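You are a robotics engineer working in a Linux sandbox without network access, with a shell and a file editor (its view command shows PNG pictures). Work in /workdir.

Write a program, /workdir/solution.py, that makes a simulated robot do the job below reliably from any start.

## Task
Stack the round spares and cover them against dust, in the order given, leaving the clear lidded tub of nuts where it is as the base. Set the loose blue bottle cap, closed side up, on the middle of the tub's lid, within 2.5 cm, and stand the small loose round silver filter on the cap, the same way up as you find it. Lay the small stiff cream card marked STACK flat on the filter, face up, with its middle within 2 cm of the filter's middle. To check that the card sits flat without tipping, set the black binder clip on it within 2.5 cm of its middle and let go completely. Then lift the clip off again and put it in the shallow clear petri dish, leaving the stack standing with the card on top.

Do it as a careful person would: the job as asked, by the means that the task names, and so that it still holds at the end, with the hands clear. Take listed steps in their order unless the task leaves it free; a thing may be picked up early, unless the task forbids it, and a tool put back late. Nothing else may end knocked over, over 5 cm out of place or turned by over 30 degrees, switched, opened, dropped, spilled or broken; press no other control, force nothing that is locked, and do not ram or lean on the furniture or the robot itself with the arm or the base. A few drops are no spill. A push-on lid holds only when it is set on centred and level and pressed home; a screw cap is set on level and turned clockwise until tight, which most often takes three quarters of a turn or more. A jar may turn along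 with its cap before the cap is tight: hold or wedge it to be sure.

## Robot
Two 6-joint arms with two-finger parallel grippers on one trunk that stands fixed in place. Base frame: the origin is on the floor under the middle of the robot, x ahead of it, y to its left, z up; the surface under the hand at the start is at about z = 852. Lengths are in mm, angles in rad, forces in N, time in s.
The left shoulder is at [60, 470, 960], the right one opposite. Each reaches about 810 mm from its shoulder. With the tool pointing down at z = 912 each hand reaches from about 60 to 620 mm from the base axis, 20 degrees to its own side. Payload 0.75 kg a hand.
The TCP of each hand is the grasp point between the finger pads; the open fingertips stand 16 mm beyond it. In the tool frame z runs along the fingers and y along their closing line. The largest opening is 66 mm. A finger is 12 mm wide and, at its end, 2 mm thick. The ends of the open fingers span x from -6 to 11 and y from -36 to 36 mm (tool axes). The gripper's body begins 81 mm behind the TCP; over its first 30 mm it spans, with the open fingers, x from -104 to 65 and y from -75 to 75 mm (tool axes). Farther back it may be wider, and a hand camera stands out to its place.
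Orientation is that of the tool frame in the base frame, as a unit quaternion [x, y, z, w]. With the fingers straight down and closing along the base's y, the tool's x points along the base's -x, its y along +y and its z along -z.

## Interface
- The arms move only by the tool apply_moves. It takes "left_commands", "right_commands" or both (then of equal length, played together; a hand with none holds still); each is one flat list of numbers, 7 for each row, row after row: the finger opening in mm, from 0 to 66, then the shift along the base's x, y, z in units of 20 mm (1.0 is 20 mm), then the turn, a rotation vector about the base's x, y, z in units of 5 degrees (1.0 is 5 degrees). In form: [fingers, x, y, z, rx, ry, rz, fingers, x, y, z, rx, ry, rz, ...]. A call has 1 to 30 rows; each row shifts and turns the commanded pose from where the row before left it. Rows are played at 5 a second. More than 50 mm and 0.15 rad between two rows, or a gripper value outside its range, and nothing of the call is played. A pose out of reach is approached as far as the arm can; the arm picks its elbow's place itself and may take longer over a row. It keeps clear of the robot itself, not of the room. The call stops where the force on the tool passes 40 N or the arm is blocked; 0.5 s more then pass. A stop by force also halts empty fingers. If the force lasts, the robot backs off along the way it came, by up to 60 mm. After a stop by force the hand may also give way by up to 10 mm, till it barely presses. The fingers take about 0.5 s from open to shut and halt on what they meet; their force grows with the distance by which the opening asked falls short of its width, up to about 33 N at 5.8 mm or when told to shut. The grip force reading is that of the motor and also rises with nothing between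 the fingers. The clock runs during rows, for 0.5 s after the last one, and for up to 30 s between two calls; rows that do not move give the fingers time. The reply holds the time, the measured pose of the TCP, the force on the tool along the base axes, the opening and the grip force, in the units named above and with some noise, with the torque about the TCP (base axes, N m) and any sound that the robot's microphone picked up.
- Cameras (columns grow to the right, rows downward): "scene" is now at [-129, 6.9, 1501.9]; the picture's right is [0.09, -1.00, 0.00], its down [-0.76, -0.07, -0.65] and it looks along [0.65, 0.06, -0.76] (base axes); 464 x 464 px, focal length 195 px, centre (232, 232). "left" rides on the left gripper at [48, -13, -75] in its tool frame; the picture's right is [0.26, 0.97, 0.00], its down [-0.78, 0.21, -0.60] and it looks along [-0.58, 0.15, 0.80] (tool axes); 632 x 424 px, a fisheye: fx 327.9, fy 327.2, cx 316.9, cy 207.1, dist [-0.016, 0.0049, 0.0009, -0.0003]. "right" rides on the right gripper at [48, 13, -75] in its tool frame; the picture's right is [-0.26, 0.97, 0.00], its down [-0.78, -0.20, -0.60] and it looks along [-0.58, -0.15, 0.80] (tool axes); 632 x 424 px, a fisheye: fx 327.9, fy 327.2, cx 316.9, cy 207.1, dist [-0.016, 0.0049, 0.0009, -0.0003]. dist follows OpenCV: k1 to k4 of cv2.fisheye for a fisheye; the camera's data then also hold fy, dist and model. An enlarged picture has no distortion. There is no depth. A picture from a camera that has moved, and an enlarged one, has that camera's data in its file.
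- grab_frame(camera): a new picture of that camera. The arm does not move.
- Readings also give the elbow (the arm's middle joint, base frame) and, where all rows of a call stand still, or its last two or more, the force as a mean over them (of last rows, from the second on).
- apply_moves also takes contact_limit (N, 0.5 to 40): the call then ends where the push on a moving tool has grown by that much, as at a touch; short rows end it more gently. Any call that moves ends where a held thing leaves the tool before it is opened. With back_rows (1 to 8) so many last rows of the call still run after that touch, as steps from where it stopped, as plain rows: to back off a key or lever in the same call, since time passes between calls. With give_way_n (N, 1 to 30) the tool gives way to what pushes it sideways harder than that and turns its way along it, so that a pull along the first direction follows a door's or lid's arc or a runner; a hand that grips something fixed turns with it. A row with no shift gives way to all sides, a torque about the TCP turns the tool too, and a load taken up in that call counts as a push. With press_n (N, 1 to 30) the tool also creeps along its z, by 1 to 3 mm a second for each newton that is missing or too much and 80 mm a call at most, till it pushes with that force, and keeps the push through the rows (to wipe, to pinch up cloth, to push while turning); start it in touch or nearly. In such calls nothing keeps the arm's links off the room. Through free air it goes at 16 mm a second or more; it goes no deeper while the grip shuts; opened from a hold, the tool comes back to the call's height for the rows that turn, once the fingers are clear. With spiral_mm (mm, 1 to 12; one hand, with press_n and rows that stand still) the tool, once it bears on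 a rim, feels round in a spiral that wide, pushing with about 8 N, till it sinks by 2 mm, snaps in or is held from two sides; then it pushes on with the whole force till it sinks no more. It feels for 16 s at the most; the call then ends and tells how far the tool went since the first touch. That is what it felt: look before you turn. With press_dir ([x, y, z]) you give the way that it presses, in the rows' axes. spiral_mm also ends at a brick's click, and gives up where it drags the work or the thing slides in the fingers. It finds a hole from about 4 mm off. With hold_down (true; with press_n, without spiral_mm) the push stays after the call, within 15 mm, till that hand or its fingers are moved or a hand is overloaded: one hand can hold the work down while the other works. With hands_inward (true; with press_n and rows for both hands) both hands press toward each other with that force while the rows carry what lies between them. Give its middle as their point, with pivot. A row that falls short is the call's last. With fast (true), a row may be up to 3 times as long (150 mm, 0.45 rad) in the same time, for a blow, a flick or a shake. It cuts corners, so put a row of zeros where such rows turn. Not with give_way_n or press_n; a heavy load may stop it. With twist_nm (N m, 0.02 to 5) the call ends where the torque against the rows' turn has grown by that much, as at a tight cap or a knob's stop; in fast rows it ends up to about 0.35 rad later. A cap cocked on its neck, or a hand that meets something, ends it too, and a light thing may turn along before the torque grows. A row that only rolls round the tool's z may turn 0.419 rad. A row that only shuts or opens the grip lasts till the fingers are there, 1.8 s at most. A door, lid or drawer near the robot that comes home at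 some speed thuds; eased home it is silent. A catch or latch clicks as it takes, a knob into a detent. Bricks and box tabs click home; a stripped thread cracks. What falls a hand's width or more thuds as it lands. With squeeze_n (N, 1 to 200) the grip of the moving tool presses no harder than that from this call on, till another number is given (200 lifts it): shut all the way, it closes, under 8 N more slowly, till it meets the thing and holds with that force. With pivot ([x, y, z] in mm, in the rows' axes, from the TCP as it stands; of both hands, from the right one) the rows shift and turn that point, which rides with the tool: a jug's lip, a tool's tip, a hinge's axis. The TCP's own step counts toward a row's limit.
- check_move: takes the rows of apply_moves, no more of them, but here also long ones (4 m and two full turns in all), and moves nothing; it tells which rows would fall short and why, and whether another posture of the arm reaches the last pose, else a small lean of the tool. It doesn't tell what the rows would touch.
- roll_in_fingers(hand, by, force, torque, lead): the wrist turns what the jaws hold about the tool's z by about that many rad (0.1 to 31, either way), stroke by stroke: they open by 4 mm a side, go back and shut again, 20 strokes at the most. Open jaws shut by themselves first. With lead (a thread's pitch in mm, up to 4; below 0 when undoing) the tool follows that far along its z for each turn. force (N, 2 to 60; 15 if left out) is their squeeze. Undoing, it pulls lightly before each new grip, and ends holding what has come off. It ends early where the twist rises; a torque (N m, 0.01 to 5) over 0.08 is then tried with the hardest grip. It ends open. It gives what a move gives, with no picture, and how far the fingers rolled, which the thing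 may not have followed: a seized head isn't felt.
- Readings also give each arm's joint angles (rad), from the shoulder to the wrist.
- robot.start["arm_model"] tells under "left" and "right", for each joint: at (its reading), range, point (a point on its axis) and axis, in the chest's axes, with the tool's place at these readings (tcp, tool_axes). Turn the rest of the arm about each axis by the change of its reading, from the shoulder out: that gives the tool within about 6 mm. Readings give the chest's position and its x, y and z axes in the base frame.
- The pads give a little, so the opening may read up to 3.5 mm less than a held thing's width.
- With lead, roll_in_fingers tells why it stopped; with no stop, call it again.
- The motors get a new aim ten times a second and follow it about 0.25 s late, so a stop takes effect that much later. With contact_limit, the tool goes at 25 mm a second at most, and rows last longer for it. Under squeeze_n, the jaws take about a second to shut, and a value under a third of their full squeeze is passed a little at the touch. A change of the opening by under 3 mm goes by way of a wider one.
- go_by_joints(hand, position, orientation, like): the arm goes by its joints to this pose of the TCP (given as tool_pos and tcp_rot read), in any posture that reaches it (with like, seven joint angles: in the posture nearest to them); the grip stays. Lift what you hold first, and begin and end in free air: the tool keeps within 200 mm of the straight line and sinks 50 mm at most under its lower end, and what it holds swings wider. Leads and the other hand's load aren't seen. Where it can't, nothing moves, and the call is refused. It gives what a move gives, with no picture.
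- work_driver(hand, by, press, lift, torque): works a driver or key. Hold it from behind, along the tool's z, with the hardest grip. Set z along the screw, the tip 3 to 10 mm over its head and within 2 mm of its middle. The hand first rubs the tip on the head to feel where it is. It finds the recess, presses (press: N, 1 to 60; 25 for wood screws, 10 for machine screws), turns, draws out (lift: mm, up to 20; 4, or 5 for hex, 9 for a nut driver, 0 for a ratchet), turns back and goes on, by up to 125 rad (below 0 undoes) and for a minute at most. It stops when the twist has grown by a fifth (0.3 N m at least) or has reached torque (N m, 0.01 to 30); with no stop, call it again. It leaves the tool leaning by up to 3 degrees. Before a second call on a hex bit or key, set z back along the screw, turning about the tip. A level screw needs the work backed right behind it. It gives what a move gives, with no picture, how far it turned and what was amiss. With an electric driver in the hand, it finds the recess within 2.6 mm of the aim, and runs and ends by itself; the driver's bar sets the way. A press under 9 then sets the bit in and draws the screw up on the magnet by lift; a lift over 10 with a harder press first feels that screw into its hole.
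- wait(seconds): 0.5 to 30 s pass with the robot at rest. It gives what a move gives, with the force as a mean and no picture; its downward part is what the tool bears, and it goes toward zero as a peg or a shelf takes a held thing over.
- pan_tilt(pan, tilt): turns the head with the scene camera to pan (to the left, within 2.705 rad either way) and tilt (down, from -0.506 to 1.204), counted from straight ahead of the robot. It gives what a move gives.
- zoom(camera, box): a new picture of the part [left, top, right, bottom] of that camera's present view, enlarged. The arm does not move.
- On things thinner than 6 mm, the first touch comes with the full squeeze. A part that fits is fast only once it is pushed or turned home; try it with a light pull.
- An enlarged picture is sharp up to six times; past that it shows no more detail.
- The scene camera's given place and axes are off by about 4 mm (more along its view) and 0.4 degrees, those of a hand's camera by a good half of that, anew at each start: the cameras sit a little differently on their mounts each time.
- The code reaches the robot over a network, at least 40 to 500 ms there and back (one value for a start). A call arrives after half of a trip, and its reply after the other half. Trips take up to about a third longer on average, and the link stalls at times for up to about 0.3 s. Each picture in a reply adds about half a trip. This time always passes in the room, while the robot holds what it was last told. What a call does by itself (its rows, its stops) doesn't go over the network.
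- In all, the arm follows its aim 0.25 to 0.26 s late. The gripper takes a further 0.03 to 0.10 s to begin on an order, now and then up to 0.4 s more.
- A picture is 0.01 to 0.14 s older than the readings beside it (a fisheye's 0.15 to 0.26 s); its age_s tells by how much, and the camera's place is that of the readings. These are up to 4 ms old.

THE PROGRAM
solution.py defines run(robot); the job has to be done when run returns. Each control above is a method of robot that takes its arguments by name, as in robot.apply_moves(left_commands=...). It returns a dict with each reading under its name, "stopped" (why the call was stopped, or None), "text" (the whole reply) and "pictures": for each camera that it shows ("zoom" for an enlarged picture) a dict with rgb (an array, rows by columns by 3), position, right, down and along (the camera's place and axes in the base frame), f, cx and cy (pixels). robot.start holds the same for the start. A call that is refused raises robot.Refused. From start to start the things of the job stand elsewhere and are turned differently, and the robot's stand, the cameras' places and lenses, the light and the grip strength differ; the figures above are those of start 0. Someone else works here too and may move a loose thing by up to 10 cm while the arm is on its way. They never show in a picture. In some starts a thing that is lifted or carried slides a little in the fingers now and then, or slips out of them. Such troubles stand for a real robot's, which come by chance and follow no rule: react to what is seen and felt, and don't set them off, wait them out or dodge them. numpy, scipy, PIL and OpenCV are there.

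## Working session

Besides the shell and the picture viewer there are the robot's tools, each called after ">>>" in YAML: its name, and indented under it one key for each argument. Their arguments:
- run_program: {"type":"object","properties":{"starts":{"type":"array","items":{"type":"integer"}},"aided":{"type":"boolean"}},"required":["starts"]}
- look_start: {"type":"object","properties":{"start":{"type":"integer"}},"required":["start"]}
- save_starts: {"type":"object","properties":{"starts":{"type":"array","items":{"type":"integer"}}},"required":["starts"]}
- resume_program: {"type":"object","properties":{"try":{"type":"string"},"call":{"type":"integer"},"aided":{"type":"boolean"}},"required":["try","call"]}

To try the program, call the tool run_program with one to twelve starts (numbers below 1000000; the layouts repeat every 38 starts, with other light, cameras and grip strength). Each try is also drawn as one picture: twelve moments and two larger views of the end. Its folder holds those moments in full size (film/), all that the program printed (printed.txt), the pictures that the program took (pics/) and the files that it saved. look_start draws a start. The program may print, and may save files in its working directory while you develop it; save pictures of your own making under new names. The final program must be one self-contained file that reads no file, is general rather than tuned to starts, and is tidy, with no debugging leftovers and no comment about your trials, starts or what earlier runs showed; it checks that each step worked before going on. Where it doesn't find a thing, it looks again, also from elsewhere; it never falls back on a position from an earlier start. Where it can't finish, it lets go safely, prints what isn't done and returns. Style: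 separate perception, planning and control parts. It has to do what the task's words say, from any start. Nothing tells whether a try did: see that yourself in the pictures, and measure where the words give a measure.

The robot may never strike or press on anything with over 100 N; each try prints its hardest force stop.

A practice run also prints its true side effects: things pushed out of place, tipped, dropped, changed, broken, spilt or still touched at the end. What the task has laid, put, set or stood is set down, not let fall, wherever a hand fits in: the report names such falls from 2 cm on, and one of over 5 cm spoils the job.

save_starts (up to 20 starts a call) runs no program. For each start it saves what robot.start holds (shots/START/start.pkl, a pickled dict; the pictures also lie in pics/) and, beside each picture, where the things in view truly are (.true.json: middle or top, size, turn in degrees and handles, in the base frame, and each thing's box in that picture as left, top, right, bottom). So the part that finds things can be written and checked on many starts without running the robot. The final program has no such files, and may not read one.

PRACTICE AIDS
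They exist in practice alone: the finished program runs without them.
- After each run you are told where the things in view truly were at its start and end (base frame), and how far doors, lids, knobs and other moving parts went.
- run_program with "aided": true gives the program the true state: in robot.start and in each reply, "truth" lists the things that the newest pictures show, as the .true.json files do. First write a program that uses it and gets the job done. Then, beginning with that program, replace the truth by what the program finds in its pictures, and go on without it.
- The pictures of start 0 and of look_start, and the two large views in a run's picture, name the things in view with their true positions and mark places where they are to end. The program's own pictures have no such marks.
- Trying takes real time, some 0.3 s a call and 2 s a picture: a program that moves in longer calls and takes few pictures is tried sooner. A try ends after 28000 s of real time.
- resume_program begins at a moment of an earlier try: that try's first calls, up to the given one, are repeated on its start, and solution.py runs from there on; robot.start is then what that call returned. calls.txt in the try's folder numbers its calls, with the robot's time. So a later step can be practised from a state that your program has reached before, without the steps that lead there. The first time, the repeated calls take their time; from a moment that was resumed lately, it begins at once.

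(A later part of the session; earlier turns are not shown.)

>>> run_program:
  starts: [0,1,2,7,9,21,53,12]
  aided: true

```text
start 0: the program ran to its end; ended at 376 s after 194 calls; force stops 0; side effects: sample card tipped; binder clip was dropped, not set down; picture: runs/012_start0/film.png
truly, at the start (base frame, mm): cap middle [600.0, 250.0, 865.0], turned -90.0 degrees; tub lid middle [581.0, 148.0, 973.0], turned 81.0 degrees; spare filter middle [495.0, 333.0, 863.0], turned -175.0 degrees; sample card middle [420.0, -205.0, 918.0], turned -90.0 degrees; binder clip middle [483.0, -32.0, 858.0], turned 76.0 degrees; weighing dish top [333.0, 158.0, 856.0], turned -134.0 degrees; petri dish middle [333.0, 158.0, 859.0], turned -134.0 degrees; box of nitrile gloves middle [420.0, -270.0, 885.0], turned -90.0 degrees; clip jaw middle [483.0, -31.0, 864.0], turned to -0.0 degrees (shut 0.0, open 35.0); tub of tube nuts middle [581.0, 148.0, 911.0], turned 81.0 degrees; mains connector middle [554.0, -61.0, 860.0], turned 0.0 degrees; result slip middle [547.0, -290.0, 852.0], its own corners [[522.0, -210.0, 852.0], [522.0, -370.0, 852.0], [572.0, -370.0, 853.0], [572.0, -210.0, 852.0]], 100% lying open; tool drawer middle [443.0, 220.0, 719.0], slid to 0.0 (shut 0.0, open 360.0); pen middle [587.0, -300.0, 857.0], turned -90.0 degrees
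truly, at the end (base frame, mm): cap middle [581.0, 149.0, 987.0], turned -24.0 degrees; tub lid middle [577.0, 148.0, 973.0], turned 81.0 degrees; spare filter middle [581.0, 150.0, 1011.0], turned -176.0 degrees; sample card middle [536.0, 31.0, 852.0], turned 12.0 degrees; binder clip middle [585.0, -16.0, 861.0], turned -4.0 degrees; weighing dish top [333.0, 158.0, 856.0], turned -134.0 degrees; box of nitrile gloves middle [420.0, -270.0, 885.0], turned -90.0 degrees; left toolbox latch middle [582.0, -389.0, 991.0], turned to -0.0 degrees (shut 0.0, open 100.0); right lid latch middle [298.0, 685.0, 978.0], turned to 90.0 degrees (shut 0.0, open 90.0); petri dish middle [333.0, 158.0, 859.0], turned -134.0 degrees
truly, parts that move: clip jaw turns from 0 (shut) to 35 (open) degrees: -0 at the start, -0 to -0 on the way, -0 at the end; tool drawer slides from 0 (shut) to 360 (open) mm: 0 at the start, 0 to 0 on the way, 0 at the end; right lid latch turns from 0 (shut) to 90 (open) degrees: 90 at the start, 90 to 90 on the way, 90 at the end; left toolbox latch turns from 0 (shut) to 100 (open) degrees: -0 at the start, -0 to -0 on the way, -0 at the end; toolbox lid turns from 0 (shut) to 105 (open) degrees: -0 at the start, -0 to -0 on the way, -0 at the end
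the left arm was stopped: stopped in row 6 (left hand): the held thing left the tool; the commanded pose is now the measured one; trying again
TROUBLE no hand can get at the clip

start 1: the program ran to its end; ended at 356 s after 182 calls; force stops 0; side effects: sample card tipped; sample card is still touched; sample card doesn't lie flat; picture: runs/012_start1/film.png
truly, at the start (base frame, mm): cap middle [600.0, 200.0, 865.0], turned -90.0 degrees; tub lid middle [635.0, 54.0, 973.0], turned 50.0 degrees; spare filter middle [392.0, 239.0, 863.0], turned -124.0 degrees; sample card middle [420.0, -255.0, 918.0], turned -90.0 degrees; binder clip middle [498.0, -122.0, 858.0], turned -145.0 degrees; weighing dish top [402.0, 94.0, 856.0], turned 49.0 degrees; read key middle [293.0, 755.0, 1128.0], slid to -0.0 (shut 0.0, open 2.0); span key middle [294.0, 792.0, 1128.0], slid to -0.0 (shut 0.0, open 2.0); pump button middle [274.0, 697.0, 1042.0], slid to -0.0 (shut 0.0, open 2.0); print button middle [275.0, 792.0, 1042.0], slid to -0.0 (shut 0.0, open 2.0); ignite key middle [295.0, 867.0, 1128.0], slid to -0.0 (shut 0.0, open 2.0); analyser lid middle [330.0, 882.0, 1181.0], turned to 183.5 degrees (shut 0.0, open 184.0); printer flap middle [273.0, 745.0, 985.0], turned to 0.0 degrees (shut 0.0, open 80.0); right lid latch middle [298.0, 635.0, 978.0], turned to 90.0 degrees (shut 0.0, open 90.0); power button middle [275.0, 763.0, 914.0], slid to -0.0 (shut 0.0, open 2.0); clip jaw middle [498.0, -123.0, 864.0], turned to -0.0 degrees (shut 0.0, open 35.0)
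truly, at the end (base frame, mm): cap middle [625.0, 63.0, 987.0], turned -40.0 degrees; tub lid middle [632.0, 55.0, 973.0], turned 50.0 degrees; spare filter middle [623.0, 63.0, 1011.0], turned -79.0 degrees; sample card middle [324.0, 359.0, 1180.0], turned -22.0 degrees; binder clip middle [498.0, -122.0, 858.0], turned -145.0 degrees; weighing dish top [402.0, 94.0, 856.0], turned 49.0 degrees; right lid latch middle [298.0, 635.0, 978.0], turned to 90.0 degrees (shut 0.0, open 90.0); box of nitrile gloves middle [424.0, -303.0, 885.0], turned -91.0 degrees; left toolbox latch middle [582.0, -439.0, 991.0], turned to -0.0 degrees (shut 0.0, open 100.0); printer flap middle [273.0, 745.0, 985.0], turned to 0.0 degrees (shut 0.0, open 80.0)
truly, parts that move: read key slides from 0 (shut) to 2 (open) mm: -0 at the start, -0 to -0 on the way, -0 at the end; span key slides from 0 (shut) to 2 (open) mm: -0 at the start, -0 to -0 on the way, -0 at the end; pump button slides from 0 (shut) to 2 (open) mm: -0 at the start, -0 to -0 on the way, -0 at the end; print button slides from 0 (shut) to 2 (open) mm: -0 at the start, -0 to -0 on the way, -0 at the end; ignite key slides from 0 (shut) to 2 (open) mm: -0 at the start, -0 to -0 on the way, -0 at the end; analyser lid turns from 0 (shut) to 184 (open) degrees: 183.5 at the start, 183.5 to 183.5 on the way, 183.5 at the end; printer flap turns from 0 (shut) to 80 (open) degrees: 0 at the start, 0 to 0 on the way, 0 at the end; right lid latch turns from 0 (shut) to 90 (open) degrees: 90 at the start, 90 to 90 on the way, 90 at the end
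the card has slipped out of the fingers; trying again
TROUBLE the card lies where no finger gets under it

start 2: the program ran to its end; ended at 306 s after 161 calls; force stops 0; side effects: sample card tipped; sample card is still touched; sample card doesn't lie flat; picture: runs/012_start2/film.png
truly, at the start (base frame, mm): cap middle [600.0, 250.0, 865.0], turned -90.0 degrees; tub lid middle [435.0, 42.0, 973.0], turned 167.0 degrees; spare filter middle [424.0, 308.0, 863.0], turned 78.0 degrees; sample card middle [420.0, -205.0, 918.0], turned -90.0 degrees; binder clip middle [481.0, -87.0, 858.0], turned 51.0 degrees; weighing dish top [454.0, 217.0, 856.0], turned 18.0 degrees; tub of tube nuts middle [435.0, 42.0, 911.0], turned 167.0 degrees; petri dish middle [454.0, 217.0, 859.0], turned 18.0 degrees; clip jaw middle [480.0, -86.0, 864.0], turned to -0.0 degrees (shut 0.0, open 35.0); box of nitrile gloves middle [420.0, -270.0, 885.0], turned -90.0 degrees; mains connector middle [554.0, -61.0, 860.0], turned 0.0 degrees; tool drawer middle [443.0, 220.0, 719.0], slid to 0.0 (shut 0.0, open 360.0); result slip middle [547.0, -290.0, 852.0], its own corners [[522.0, -210.0, 852.0], [522.0, -370.0, 852.0], [572.0, -370.0, 853.0], [572.0, -210.0, 852.0]], 100% lying open; left toolbox latch middle [582.0, -389.0, 991.0], turned to -0.0 degrees (shut 0.0, open 100.0); pen middle [587.0, -300.0, 857.0], turned -90.0 degrees; calibration record middle [662.0, -97.0, 852.0], its own corners [[588.0, 8.0, 852.0], [588.0, -202.0, 852.0], [736.0, -202.0, 852.0], [736.0, 8.0, 853.0]], 100% lying open
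truly, at the end (base frame, mm): cap middle [435.0, 43.0, 987.0], turned -113.0 degrees; tub lid middle [435.0, 43.0, 973.0], turned 167.0 degrees; spare filter middle [436.0, 42.0, 1011.0], turned 63.0 degrees; sample card middle [319.0, 363.0, 1168.0], turned -22.0 degrees; binder clip middle [354.0, -115.0, 858.0], turned -137.0 degrees; weighing dish top [454.0, 217.0, 856.0], turned 18.0 degrees; left toolbox latch middle [582.0, -389.0, 991.0], turned to -0.0 degrees (shut 0.0, open 100.0); box of nitrile gloves middle [420.0, -270.0, 885.0], turned -90.0 degrees; right lid latch middle [298.0, 685.0, 978.0], turned to 90.0 degrees (shut 0.0, open 90.0); petri dish middle [454.0, 217.0, 859.0], turned 18.0 degrees; mains adaptor middle [554.0, -436.0, 873.0], turned -90.0 degrees; clip jaw middle [354.0, -115.0, 864.0], turned to -0.0 degrees (shut 0.0, open 35.0)
truly, parts that move: clip jaw turns from 0 (shut) to 35 (open) degrees: -0 at the start, -0 to -0 on the way, -0 at the end; tool drawer slides from 0 (shut) to 360 (open) mm: 0 at the start, 0 to 0 on the way, 0 at the end; left toolbox latch turns from 0 (shut) to 100 (open) degrees: -0 at the start, -0 to -0 on the way, -0 at the end; right lid latch turns from 0 (shut) to 90 (open) degrees: 90 at the start, 90 to 90 on the way, 90 at the end
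the card has slipped out of the fingers; trying again
TROUBLE the card lies where no finger gets under it

start 7: the program ran to its end; ended at 492 s after 239 calls; force stops 0; side effects: none; picture: runs/012_start7/film.png
truly, at the start (base frame, mm): cap middle [650.0, 200.0, 865.0], turned -90.0 degrees; tub lid middle [620.0, 85.0, 973.0], turned -155.0 degrees; spare filter middle [504.0, 265.0, 863.0], turned 32.0 degrees; sample card middle [470.0, -255.0, 918.0], turned -90.0 degrees; weighing dish top [402.0, 49.0, 856.0], turned -121.0 degrees; read key middle [343.0, 755.0, 1128.0], slid to -0.0 (shut 0.0, open 2.0); pump button middle [324.0, 697.0, 1042.0], slid to -0.0 (shut 0.0, open 2.0); span key middle [344.0, 792.0, 1128.0], slid to -0.0 (shut 0.0, open 2.0); zero key middle [344.0, 829.0, 1128.0], slid to -0.0 (shut 0.0, open 2.0); right lid latch middle [348.0, 635.0, 978.0], turned to 90.0 degrees (shut 0.0, open 90.0); print button middle [325.0, 792.0, 1042.0], slid to -0.0 (shut 0.0, open 2.0); printer flap middle [323.0, 745.0, 985.0], turned to -0.0 degrees (shut 0.0, open 80.0); ignite key middle [345.0, 867.0, 1128.0], slid to -0.0 (shut 0.0, open 2.0); analyser lid middle [380.0, 882.0, 1181.0], turned to 183.5 degrees (shut 0.0, open 184.0); petri dish middle [402.0, 49.0, 859.0], turned -121.0 degrees; heater switch middle [347.0, 932.0, 1134.0], turned to -11.0 degrees (shut -11.0, open 11.0)
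truly, at the end (base frame, mm): cap middle [617.0, 88.0, 987.0], turned -52.0 degrees; tub lid middle [612.0, 89.0, 973.0], turned -154.0 degrees; spare filter middle [616.0, 86.0, 1011.0], turned 62.0 degrees; sample card middle [485.0, -277.0, 918.0], turned -90.0 degrees; binder clip middle [468.0, -129.0, 858.0], turned 61.0 degrees; weighing dish top [402.0, 49.0, 856.0], turned -121.0 degrees; right lid latch middle [348.0, 635.0, 978.0], turned to 90.0 degrees (shut 0.0, open 90.0); box of nitrile gloves middle [469.0, -318.0, 885.0], turned -89.0 degrees; left toolbox latch middle [632.0, -439.0, 991.0], turned to -0.0 degrees (shut 0.0, open 100.0); printer flap middle [323.0, 745.0, 985.0], turned to -0.0 degrees (shut 0.0, open 80.0)
truly, parts that move: read key slides from 0 (shut) to 2 (open) mm: -0 at the start, -0 to -0 on the way, -0 at the end; pump button slides from 0 (shut) to 2 (open) mm: -0 at the start, -0 to -0 on the way, -0 at the end; span key slides from 0 (shut) to 2 (open) mm: -0 at the start, -0 to -0 on the way, -0 at the end; zero key slides from 0 (shut) to 2 (open) mm: -0 at the start, -0 to -0 on the way, -0 at the end; right lid latch turns from 0 (shut) to 90 (open) degrees: 90 at the start, 90 to 90 on the way, 90 at the end; print button slides from 0 (shut) to 2 (open) mm: -0 at the start, -0 to -0 on the way, -0 at the end; printer flap turns from 0 (shut) to 80 (open) degrees: -0 at the start, -0 to -0 on the way, -0 at the end; ignite key slides from 0 (shut) to 2 (open) mm: -0 at the start, -0 to -0 on the way, -0 at the end
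the card is not where it was; trying again
the card is not where it was; trying again
TROUBLE too many attempts have failed

start 9: the program ran to its end; ended at 324 s after 159 calls; force stops 0; side effects: binder clip is still touched; clip jaw is still touched; picture: runs/012_start9/film.png
truly, at the start (base frame, mm): cap middle [650.0, 250.0, 865.0], turned -90.0 degrees; tub lid middle [577.0, 87.0, 973.0], turned 88.0 degrees; spare filter middle [576.0, 215.0, 863.0], turned -92.0 degrees; sample card middle [470.0, -205.0, 918.0], turned -90.0 degrees; binder clip middle [458.0, -117.0, 858.0], turned 174.0 degrees; weighing dish top [408.0, 24.0, 856.0], turned 45.0 degrees; pump button middle [324.0, 747.0, 1042.0], slid to -0.0 (shut 0.0, open 2.0); right lid latch middle [348.0, 685.0, 978.0], turned to 90.0 degrees (shut 0.0, open 90.0); printer flap middle [323.0, 795.0, 985.0], turned to 0.0 degrees (shut 0.0, open 80.0); clip jaw middle [458.0, -117.0, 864.0], turned to -0.0 degrees (shut 0.0, open 35.0); petri dish middle [408.0, 24.0, 859.0], turned 45.0 degrees; analyser lid middle [380.0, 932.0, 1181.0], turned to 183.5 degrees (shut 0.0, open 184.0); box of nitrile gloves middle [470.0, -270.0, 885.0], turned -90.0 degrees; dust cap middle [321.0, 946.0, 916.0], turned -91.0 degrees; right fuse cap middle [323.0, 984.0, 915.0], turned -91.0 degrees; left fuse cap middle [324.0, 1013.0, 915.0], turned -91.0 degrees
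truly, at the end (base frame, mm): cap middle [573.0, 86.0, 987.0], turned -88.0 degrees; tub lid middle [574.0, 89.0, 973.0], turned 88.0 degrees; sample card middle [572.0, 87.0, 1023.0], turned -22.0 degrees; binder clip middle [456.0, -115.0, 893.0], turned -172.0 degrees; weighing dish top [408.0, 24.0, 856.0], turned 45.0 degrees; clip jaw middle [456.0, -116.0, 900.0], turned to -0.0 degrees (shut 0.0, open 35.0); petri dish middle [408.0, 24.0, 859.0], turned 45.0 degrees; box of nitrile gloves middle [470.0, -270.0, 885.0], turned -90.0 degrees; mains connector middle [604.0, -61.0, 860.0], turned 0.0 degrees; tube nut middle [562.0, 74.0, 862.0], turned 134.0 degrees; tub of tube nuts middle [574.0, 89.0, 911.0], turned 88.0 degrees; tube nut middle [556.0, 95.0, 862.0], turned 111.0 degrees; result slip middle [597.0, -290.0, 852.0], its own corners [[572.0, -210.0, 852.0], [572.0, -370.0, 852.0], [622.0, -370.0, 853.0], [622.0, -210.0, 852.0]], 100% lying open; tube nut middle [575.0, 108.0, 862.0], turned 88.0 degrees; calibration record middle [712.0, -97.0, 852.0], its own corners [[638.0, 8.0, 852.0], [638.0, -202.0, 852.0], [786.0, -202.0, 852.0], [786.0, 8.0, 853.0]], 100% lying open; pen middle [637.0, -300.0, 857.0], turned -90.0 degrees
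truly, parts that move: pump button slides from 0 (shut) to 2 (open) mm: -0 at the start, -0 to -0 on the way, -0 at the end; right lid latch turns from 0 (shut) to 90 (open) degrees: 90 at the start, 90 to 90 on the way, 90 at the end; printer flap turns from 0 (shut) to 80 (open) degrees: 0 at the start, 0 to 0 on the way, 0 at the end; clip jaw turns from 0 (shut) to 35 (open) degrees: -0 at the start, -0 to -0 on the way, -0 at the end; analyser lid turns from 0 (shut) to 184 (open) degrees: 183.5 at the start, 183.5 to 183.5 on the way, 183.5 at the end; left toolbox latch turns from 0 (shut) to 100 (open) degrees: -0 at the start, -0 to -0 on the way, -0 at the end; tool drawer slides from 0 (shut) to 360 (open) mm: 0 at the start, 0 to 0 on the way, 0 at the end
TROUBLE the clip cannot be brought to the card as it is held

start 21: the program ran to its end; ended at 301 s after 170 calls; force stops 1, the hardest at 40 N; side effects: bench pen was pushed out of place; picture: runs/012_start21/film.png
truly, at the start (base frame, mm): cap middle [600.0, 250.0, 865.0], turned -90.0 degrees; tub lid middle [681.0, 103.0, 973.0], turned 89.0 degrees; spare filter middle [372.0, 292.0, 863.0], turned 91.0 degrees; sample card middle [420.0, -205.0, 918.0], turned -90.0 degrees; binder clip middle [633.0, -256.0, 858.0], turned -153.0 degrees; weighing dish top [347.0, 112.0, 856.0], turned 88.0 degrees; pump button middle [274.0, 747.0, 1042.0], slid to -0.0 (shut 0.0, open 2.0); right lid latch middle [298.0, 685.0, 978.0], turned to 90.0 degrees (shut 0.0, open 90.0); read key middle [293.0, 805.0, 1128.0], slid to -0.0 (shut 0.0, open 2.0); span key middle [294.0, 842.0, 1128.0], slid to -0.0 (shut 0.0, open 2.0); printer flap middle [273.0, 795.0, 985.0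], turned to -0.0 degrees (shut 0.0, open 80.0); print button middle [275.0, 842.0, 1042.0], slid to -0.0 (shut 0.0, open 2.0); zero key middle [294.0, 879.0, 1128.0], slid to -0.0 (shut 0.0, open 2.0); power button middle [275.0, 813.0, 914.0], slid to -0.0 (shut 0.0, open 2.0); box of nitrile gloves middle [420.0, -270.0, 885.0], turned -90.0 degrees; analyser lid middle [330.0, 932.0, 1181.0], turned to 183.5 degrees (shut 0.0, open 184.0)
truly, at the end (base frame, mm): cap middle [670.0, 110.0, 987.0], turned -86.0 degrees; tub lid middle [681.0, 103.0, 973.0], turned 89.0 degrees; spare filter middle [668.0, 111.0, 1011.0], turned 68.0 degrees; sample card middle [420.0, -205.0, 918.0], turned -90.0 degrees; binder clip middle [605.0, -263.0, 858.0], turned -163.0 degrees; weighing dish top [347.0, 112.0, 856.0], turned 88.0 degrees; left toolbox latch middle [582.0, -389.0, 991.0], turned to -0.0 degrees (shut 0.0, open 100.0); box of nitrile gloves middle [420.0, -270.0, 885.0], turned -90.0 degrees; right lid latch middle [298.0, 685.0, 978.0], turned to 90.0 degrees (shut 0.0, open 90.0); mains adaptor middle [554.0, -436.0, 873.0], turned -90.0 degrees
truly, parts that move: pump button slides from 0 (shut) to 2 (open) mm: -0 at the start, -0 to -0 on the way, -0 at the end; right lid latch turns from 0 (shut) to 90 (open) degrees: 90 at the start, 90 to 90 on the way, 90 at the end; read key slides from 0 (shut) to 2 (open) mm: -0 at the start, -0 to -0 on the way, -0 at the end; span key slides from 0 (shut) to 2 (open) mm: -0 at the start, -0 to -0 on the way, -0 at the end; printer flap turns from 0 (shut) to 80 (open) degrees: -0 at the start, -0 to -0 on the way, -0 at the end; print button slides from 0 (shut) to 2 (open) mm: -0 at the start, -0 to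 -0 on the way, -0 at the end; zero key slides from 0 (shut) to 2 (open) mm: -0 at the start, -0 to -0 on the way, -0 at the end; power button slides from 0 (shut) to 2 (open) mm: -0 at the start, -0 to -0 on the way, -0 at the end
the right arm was stopped: stopped in row 7 (right hand): the force on the tool passed its limit at 40 N (the readings are from after the stop); the commanded pose is now the measured one; trying again
TROUBLE no hand can get at the clip

start 53: the program ran to its end; ended at 656 s after 337 calls; force stops 0; side effects: sample card was dropped, not set down; binder clip was dropped, not set down; sample card doesn't lie flat; picture: runs/012_start53/film.png
truly, at the start (base frame, mm): cap middle [600.0, 250.0, 865.0], turned -90.0 degrees; tub lid middle [688.0, 87.0, 973.0], turned 66.0 degrees; spare filter middle [495.0, 336.0, 863.0], turned -67.0 degrees; sample card middle [420.0, -205.0, 918.0], turned -90.0 degrees; binder clip middle [515.0, -134.0, 858.0], turned 162.0 degrees; weighing dish top [361.0, 56.0, 856.0], turned 3.0 degrees; pump button middle [273.0, 748.0, 1042.0], slid to -0.0 (shut 0.0, open 2.0); right lid latch middle [297.0, 685.0, 978.0], turned to 90.0 degrees (shut 0.0, open 90.0); span key middle [293.0, 843.0, 1128.0], slid to -0.0 (shut 0.0, open 2.0); printer flap middle [272.0, 796.0, 985.0], turned to -0.0 degrees (shut 0.0, open 80.0); print button middle [275.0, 843.0, 1042.0], slid to -0.0 (shut 0.0, open 2.0); zero key middle [294.0, 880.0, 1128.0], slid to -0.0 (shut 0.0, open 2.0); ignite key middle [295.0, 917.0, 1128.0], slid to -0.0 (shut 0.0, open 2.0); power button middle [275.0, 814.0, 914.0], slid to -0.0 (shut 0.0, open 2.0); petri dish middle [361.0, 56.0, 859.0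], turned 3.0 degrees; analyser lid middle [330.0, 932.0, 1181.0], turned to 183.5 degrees (shut 0.0, open 184.0)
truly, at the end (base frame, mm): cap middle [678.0, 95.0, 987.0], turned -142.0 degrees; tub lid middle [687.0, 87.0, 973.0], turned 66.0 degrees; spare filter middle [677.0, 96.0, 1011.0], turned -120.0 degrees; sample card middle [576.0, 14.0, 861.0], turned -26.0 degrees; binder clip middle [614.0, -41.0, 858.0], turned 38.0 degrees; weighing dish top [361.0, 56.0, 856.0], turned 3.0 degrees; left toolbox latch middle [582.0, -389.0, 991.0], turned to -0.0 degrees (shut 0.0, open 100.0); box of nitrile gloves middle [420.0, -270.0, 885.0], turned -90.0 degrees; right lid latch middle [297.0, 685.0, 978.0], turned to 90.0 degrees (shut 0.0, open 90.0); mains adaptor middle [554.0, -436.0, 873.0], turned -90.0 degrees
truly, parts that move: pump button slides from 0 (shut) to 2 (open) mm: -0 at the start, -0 to -0 on the way, -0 at the end; right lid latch turns from 0 (shut) to 90 (open) degrees: 90 at the start, 90 to 90 on the way, 90 at the end; span key slides from 0 (shut) to 2 (open) mm: -0 at the start, -0 to -0 on the way, -0 at the end; printer flap turns from 0 (shut) to 80 (open) degrees: -0 at the start, -0 to -0 on the way, -0 at the end; print button slides from 0 (shut) to 2 (open) mm: -0 at the start, -0 to -0 on the way, -0 at the end; zero key slides from 0 (shut) to 2 (open) mm: -0 at the start, -0 to -0 on the way, -0 at the end; ignite key slides from 0 (shut) to 2 (open) mm: -0 at the start, -0 to -0 on the way, -0 at the end; power button slides from 0 (shut) to 2 (open) mm: -0 at the start, -0 to -0 on the way, -0 at the end
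the fingers did not close on the clip; trying again
the clip is not where it was; trying again
the fingers did not close on the clip; trying again
the clip is not where it was; trying again
TROUBLE no hand can get at the clip

start 12: the program ran to its end; ended at 413 s after 242 calls; force stops 0; side effects: sample card tipped; sample card is still touched; sample card doesn't lie flat; picture: runs/012_start12/film.png
truly, at the start (base frame, mm): cap middle [550.0, 200.0, 865.0], turned -90.0 degrees; tub lid middle [547.0, 85.0, 973.0], turned 174.0 degrees; spare filter middle [312.0, 156.0, 863.0], turned 47.0 degrees; sample card middle [370.0, -255.0, 918.0], turned -90.0 degrees; binder clip middle [460.0, -121.0, 858.0], turned 163.0 degrees; weighing dish top [352.0, -9.0, 856.0], turned 51.0 degrees; petri dish middle [352.0, -9.0, 859.0], turned 51.0 degrees; box of nitrile gloves middle [370.0, -320.0, 885.0], turned -90.0 degrees; tub of tube nuts middle [547.0, 85.0, 911.0], turned 174.0 degrees; clip jaw middle [459.0, -122.0, 864.0], turned to -0.0 degrees (shut 0.0, open 35.0); tube nut middle [528.0, 87.0, 862.0], turned 174.0 degrees; tube nut middle [539.0, 68.0, 862.0], turned -163.0 degrees; mains connector middle [504.0, -111.0, 860.0], turned 0.0 degrees; tube nut middle [564.0, 94.0, 862.0], turned -117.0 degrees; left toolbox latch middle [532.0, -439.0, 991.0], turned to -0.0 degrees (shut 0.0, open 100.0); result slip middle [497.0, -340.0, 852.0], its own corners [[472.0, -260.0, 852.0], [472.0, -420.0, 852.0], [522.0, -420.0, 853.0], [522.0, -260.0, 852.0]], 100% lying open
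truly, at the end (base frame, mm): cap middle [573.0, 88.0, 987.0], turned -26.0 degrees; tub lid middle [545.0, 84.0, 973.0], turned 173.0 degrees; spare filter middle [494.0, 72.0, 985.0], turned 38.0 degrees; sample card middle [304.0, 367.0, 1164.0], turned -22.0 degrees; binder clip middle [415.0, -113.0, 858.0], turned -148.0 degrees; weighing dish top [352.0, -9.0, 856.0], turned 51.0 degrees; left toolbox latch middle [532.0, -439.0, 991.0], turned to -0.0 degrees (shut 0.0, open 100.0); box of nitrile gloves middle [370.0, -322.0, 885.0], turned -90.0 degrees; right lid latch middle [248.0, 635.0, 978.0], turned to 90.0 degrees (shut 0.0, open 90.0); tube cap middle [588.0, 468.0, 953.0], turned -90.0 degrees; result slip middle [497.0, -340.0, 852.0], its own corners [[472.0, -260.0, 852.0], [472.0, -420.0, 852.0], [522.0, -420.0, 853.0], [522.0, -260.0, 852.0]], 100% lying open; tube cap middle [588.0, 510.0, 953.0], turned -90.0 degrees; mains adaptor middle [504.0, -486.0, 873.0], turned -90.0 degrees; printer roll middle [512.0, 500.0, 864.0], turned -90.0 degrees; toolbox lid middle [629.0, -560.0, 1020.0], turned to -0.0 degrees (shut 0.0, open 105.0); pen middle [537.0, -350.0, 857.0], turned -90.0 degrees
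truly, parts that move: clip jaw turns from 0 (shut) to 35 (open) degrees: -0 at the start, -0 to -0 on the way, -0 at the end; left toolbox latch turns from 0 (shut) to 100 (open) degrees: -0 at the start, -0 to -0 on the way, -0 at the end; right lid latch turns from 0 (shut) to 90 (open) degrees: 90 at the start, 90 to 90 on the way, 90 at the end; toolbox lid turns from 0 (shut) to 105 (open) degrees: -0 at the start, -0 to -0 on the way, -0 at the end; printer flap turns from 0 (shut) to 80 (open) degrees: 0 at the start, 0 to 0 on the way, 0 at the end; toolbox handle turns from 0 (shut) to 95 (open) degrees: -0 at the start, -0 to -0 on the way, -0 at the end; tool drawer slides from 0 (shut) to 360 (open) mm: 0 at the start, 0 to 0 on the way, 0 at the end
the filter is not where it was; trying again
the filter is not where it was; trying again
the card has slipped out of the fingers; trying again
TROUBLE the card lies where no finger gets under it
```

```bash
cd /workdir; for s in 9 0; do echo "== $s"; grep -n -A200 'DONE filter' runs/012_start$s/log.txt | cut -d: -f2- | cut -d- -f2- | cut -c1-190 | grep -v 'locate\|settle' | head -48; done
```

```text
== 9
[102 t205 v23] DONE filter cap
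[103 t205 v24] ready clip 6.12
[106 t205 v27] plan card 3.10
[110 t220 v28] close card 0.36 [ 0.53 -1.21  0.18] -0.42
[114 t227 v29] close card 0.34 [-0.12  0.16 -0.44] -0.08
[115 t230 v29] eased [-0.12 -0.36  1.98]
[116 t234 v29] width 0.00
[119 t239 v30] held card 0.62 [ 0.07 -2.22 -0.42] [0.04 0.09 0.33] 0.00
[125 t267 v32] close filter 0.51 [-0.28  0.6   2.15] 0.00
[126 t267 v33] held card 0.74 [ 1.48 -0.48  0.15] [ 0.17 -0.74  0.32] 0.00
[131 t274 v35] close filter 0.42 [-4.61  2.75  2.42] 0.00
[132 t274 v36] held card 0.69 [-3.61  2.12 -0.27] [ 0.03 -0.03  0.32] 0.00
[134 t277 v37] eased [ 0.84  1.44 -0.94]
[135 t277 v38] TRUE down ('card', ([572.0, 87.0, 1023.0], -22.0, 1, [1022.0, 1023.0])) ('filter', ([573.0, 85.0, 1011.0], -53.0, 0, [1000.0, 1022.0]))
[139 t289 v39] TRUE parked ('card', ([572.0, 87.0, 1023.0], -22.0, 0, [1022.0, 1023.0])) ('filter', ([573.0, 85.0, 1011.0], -54.0, 0, [1000.0, 1022.0]))
[140 t289 v40] DONE card filter
[142 t289 v42] plan clip 6.13
[145 t297 v43] close clip 0.48 [ 2.26 -0.42 -0.87] -0.92
[154 t312 v44] close clip 0.60 [ 1.05 -1.38 -1.9 ] 2.62
[155 t316 v44] eased [-1.56  0.99 -0.99]
[156 t319 v44] width 25.50
[159 t324 v45] held clip 0.34 [-0.64 -0.05  0.9 ] [-0.23 -0.12 -1.03] 25.50
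[159 t324 v45] TROUBLE the clip cannot be brought to the card as it is held
[159 t324 v45] cpu 38.06
== 0
[97 t201 v23] DONE filter cap
[98 t201 v24] ready clip 3.20
[101 t201 v27] plan card 2.76
[105 t217 v28] close card 0.77 [ 0.34  1.68 -0.15] -0.19
[111 t227 v29] close card 0.74 [ 0.26 -0.29 -0.07] -0.01
[112 t231 v29] eased [-2.47 -0.55 -1.1 ]
[113 t235 v29] width 0.00
[116 t240 v30] held card 0.65 [-0.81 -4.09 -1.13] [ 0.42 -0.36  0.55] 0.00
[119 t246 v32] close filter 0.58 [-0.45  1.37 -0.16] 0.00
[120 t246 v33] held card 0.78 [-1.57  0.86 -0.23] [ 0.12 -0.08  0.12] 0.00
[124 t252 v35] close filter 0.67 [-0.46  1.85  0.03] 0.00
[125 t252 v36] held card 0.76 [0.72 0.53 0.13] [0.01 0.   0.  ] 0.00
[127 t256 v37] eased [-1.23 -1.01  1.1 ]
[128 t256 v38] TRUE down ('card', ([581.0, 148.0, 1023.0], -60.0, 1, [1022.0, 1024.0])) ('filter', ([582.0, 149.0, 1011.0], -176.0, 0, [1000.0, 1022.0]))
[133 t271 v39] TRUE parked ('card', ([581.0, 148.0, 1023.0], -60.0, 0, [1022.0, 1023.0])) ('filter', ([582.0, 149.0, 1011.0], -176.0, 0, [1000.0, 1022.0]))
[134 t271 v40] DONE card filter
[136 t271 v42] plan clip 3.25
[139 t280 v43] close clip 0.69 [-1.65  0.17  0.22] -1.12
[142 t284 v44] close clip 0.58 [-0.49  0.3  -0.46] -0.02
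[143 t289 v44] eased [1.22 0.97 0.61]
[144 t291 v44] width 25.30
[147 t296 v45] held clip 0.50 [ 6.49 -1.19  2.1 ] [ 0.26 -7.41 -0.59] 25.30
[149 t303 v46] close card 0.79 [-0.92  0.46  0.27] 0.10
[150 t303 v47] held clip 0.48 [ 1.57 -0.42 -1.17] [-0.55  0.18  0.01] 25.30
[153 t308 v48] close card 0.69 [-0.56  0.5   0.47] -0.01
[154 t308 v49] held clip 0.49 [ 1.36 -0.73  0.22] [-0.14 -0.55  0.2 ] 25.30
[155 t313 v49] eased [1.35 0.64 2.05]
[156 t313 v50] TRUE down ('clip', ([582.0, 151.0, 1030.0], 60.0, 9, [1021.0, 1040.0])) ('card', ([580.0, 149.0, 1024.0], -61.0, 9, [1013.0, 1035.0]))
[160 t324 v51] TRUE parked ('clip', ([581.0, 151.0, 1029.0], 60.0, 0, [1022.0, 1035.0])) ('card', ([579.0, 149.0, 1023.0], -60.0, 0, [1022.0, 1023.0]))
[161 t324 v52] DONE clip card
[163 t324 v54] plan clip 2.34
[165 t331 v55] close clip 0.54 [-2.4   1.21  1.74] -3.00
[168 t335 v56] close clip 0.52 [ 1.48 -0.39 -1.02] -0.23
[169 t339 v56] eased [-1.38 -0.07  0.69]
[170 t341 v56] width 25.30
[173 t346 v57] held clip 0.61 [-1.41  1.22  0.51] [ 0.17 -1.37  0.35] 25.30
 stopped in row 6 (left hand): the held thing left the tool; the commanded pose is now the measured one
[175 t348 v58] TRUE mishap ('clip', ([585.0, -16.0, 861.0], -4.0, 154, [846.0, 876.0])) ('card', ([536.0, 31.0, 852.0], 12.0, 180, [852.0, 852.0]))
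[176 t348 v59] held clip 0.00 [ 0.06 -0.01  0.4 ] [ 0.03  0.03 -0.12] 2.30
[178 t353 v59] search clip scene [(np.float64(0.32), [558.0, 131.0, 1022.0]), (np.float64(0.31), [540.0, 132.0, 1022.0]), (np.float64(0.3), [774.0, 214.0, 852.0])]
[187 t353 v59] search clip scene [(np.float64(0.34), [558.0, 131.0, 1022.0]), (np.float64(0.33), [638.0, 154.0, 974.0]), (np.float64(0.33), [715.0, -68.0, 852.0])]
[193 t374 v59] search clip left [(np.float64(0.43), [614.0, 123.0, 974.0]), (np.float64(0.37), [565.0, 148.0, 1022.0]), (np.float64(0.34), [613.0, 119.0, 974.0])]
[194 t374 v60] plan clip None
[194 t374 v60] TROUBLE no hand can get at the clip
[194 t374 v60] cpu 53.05
```

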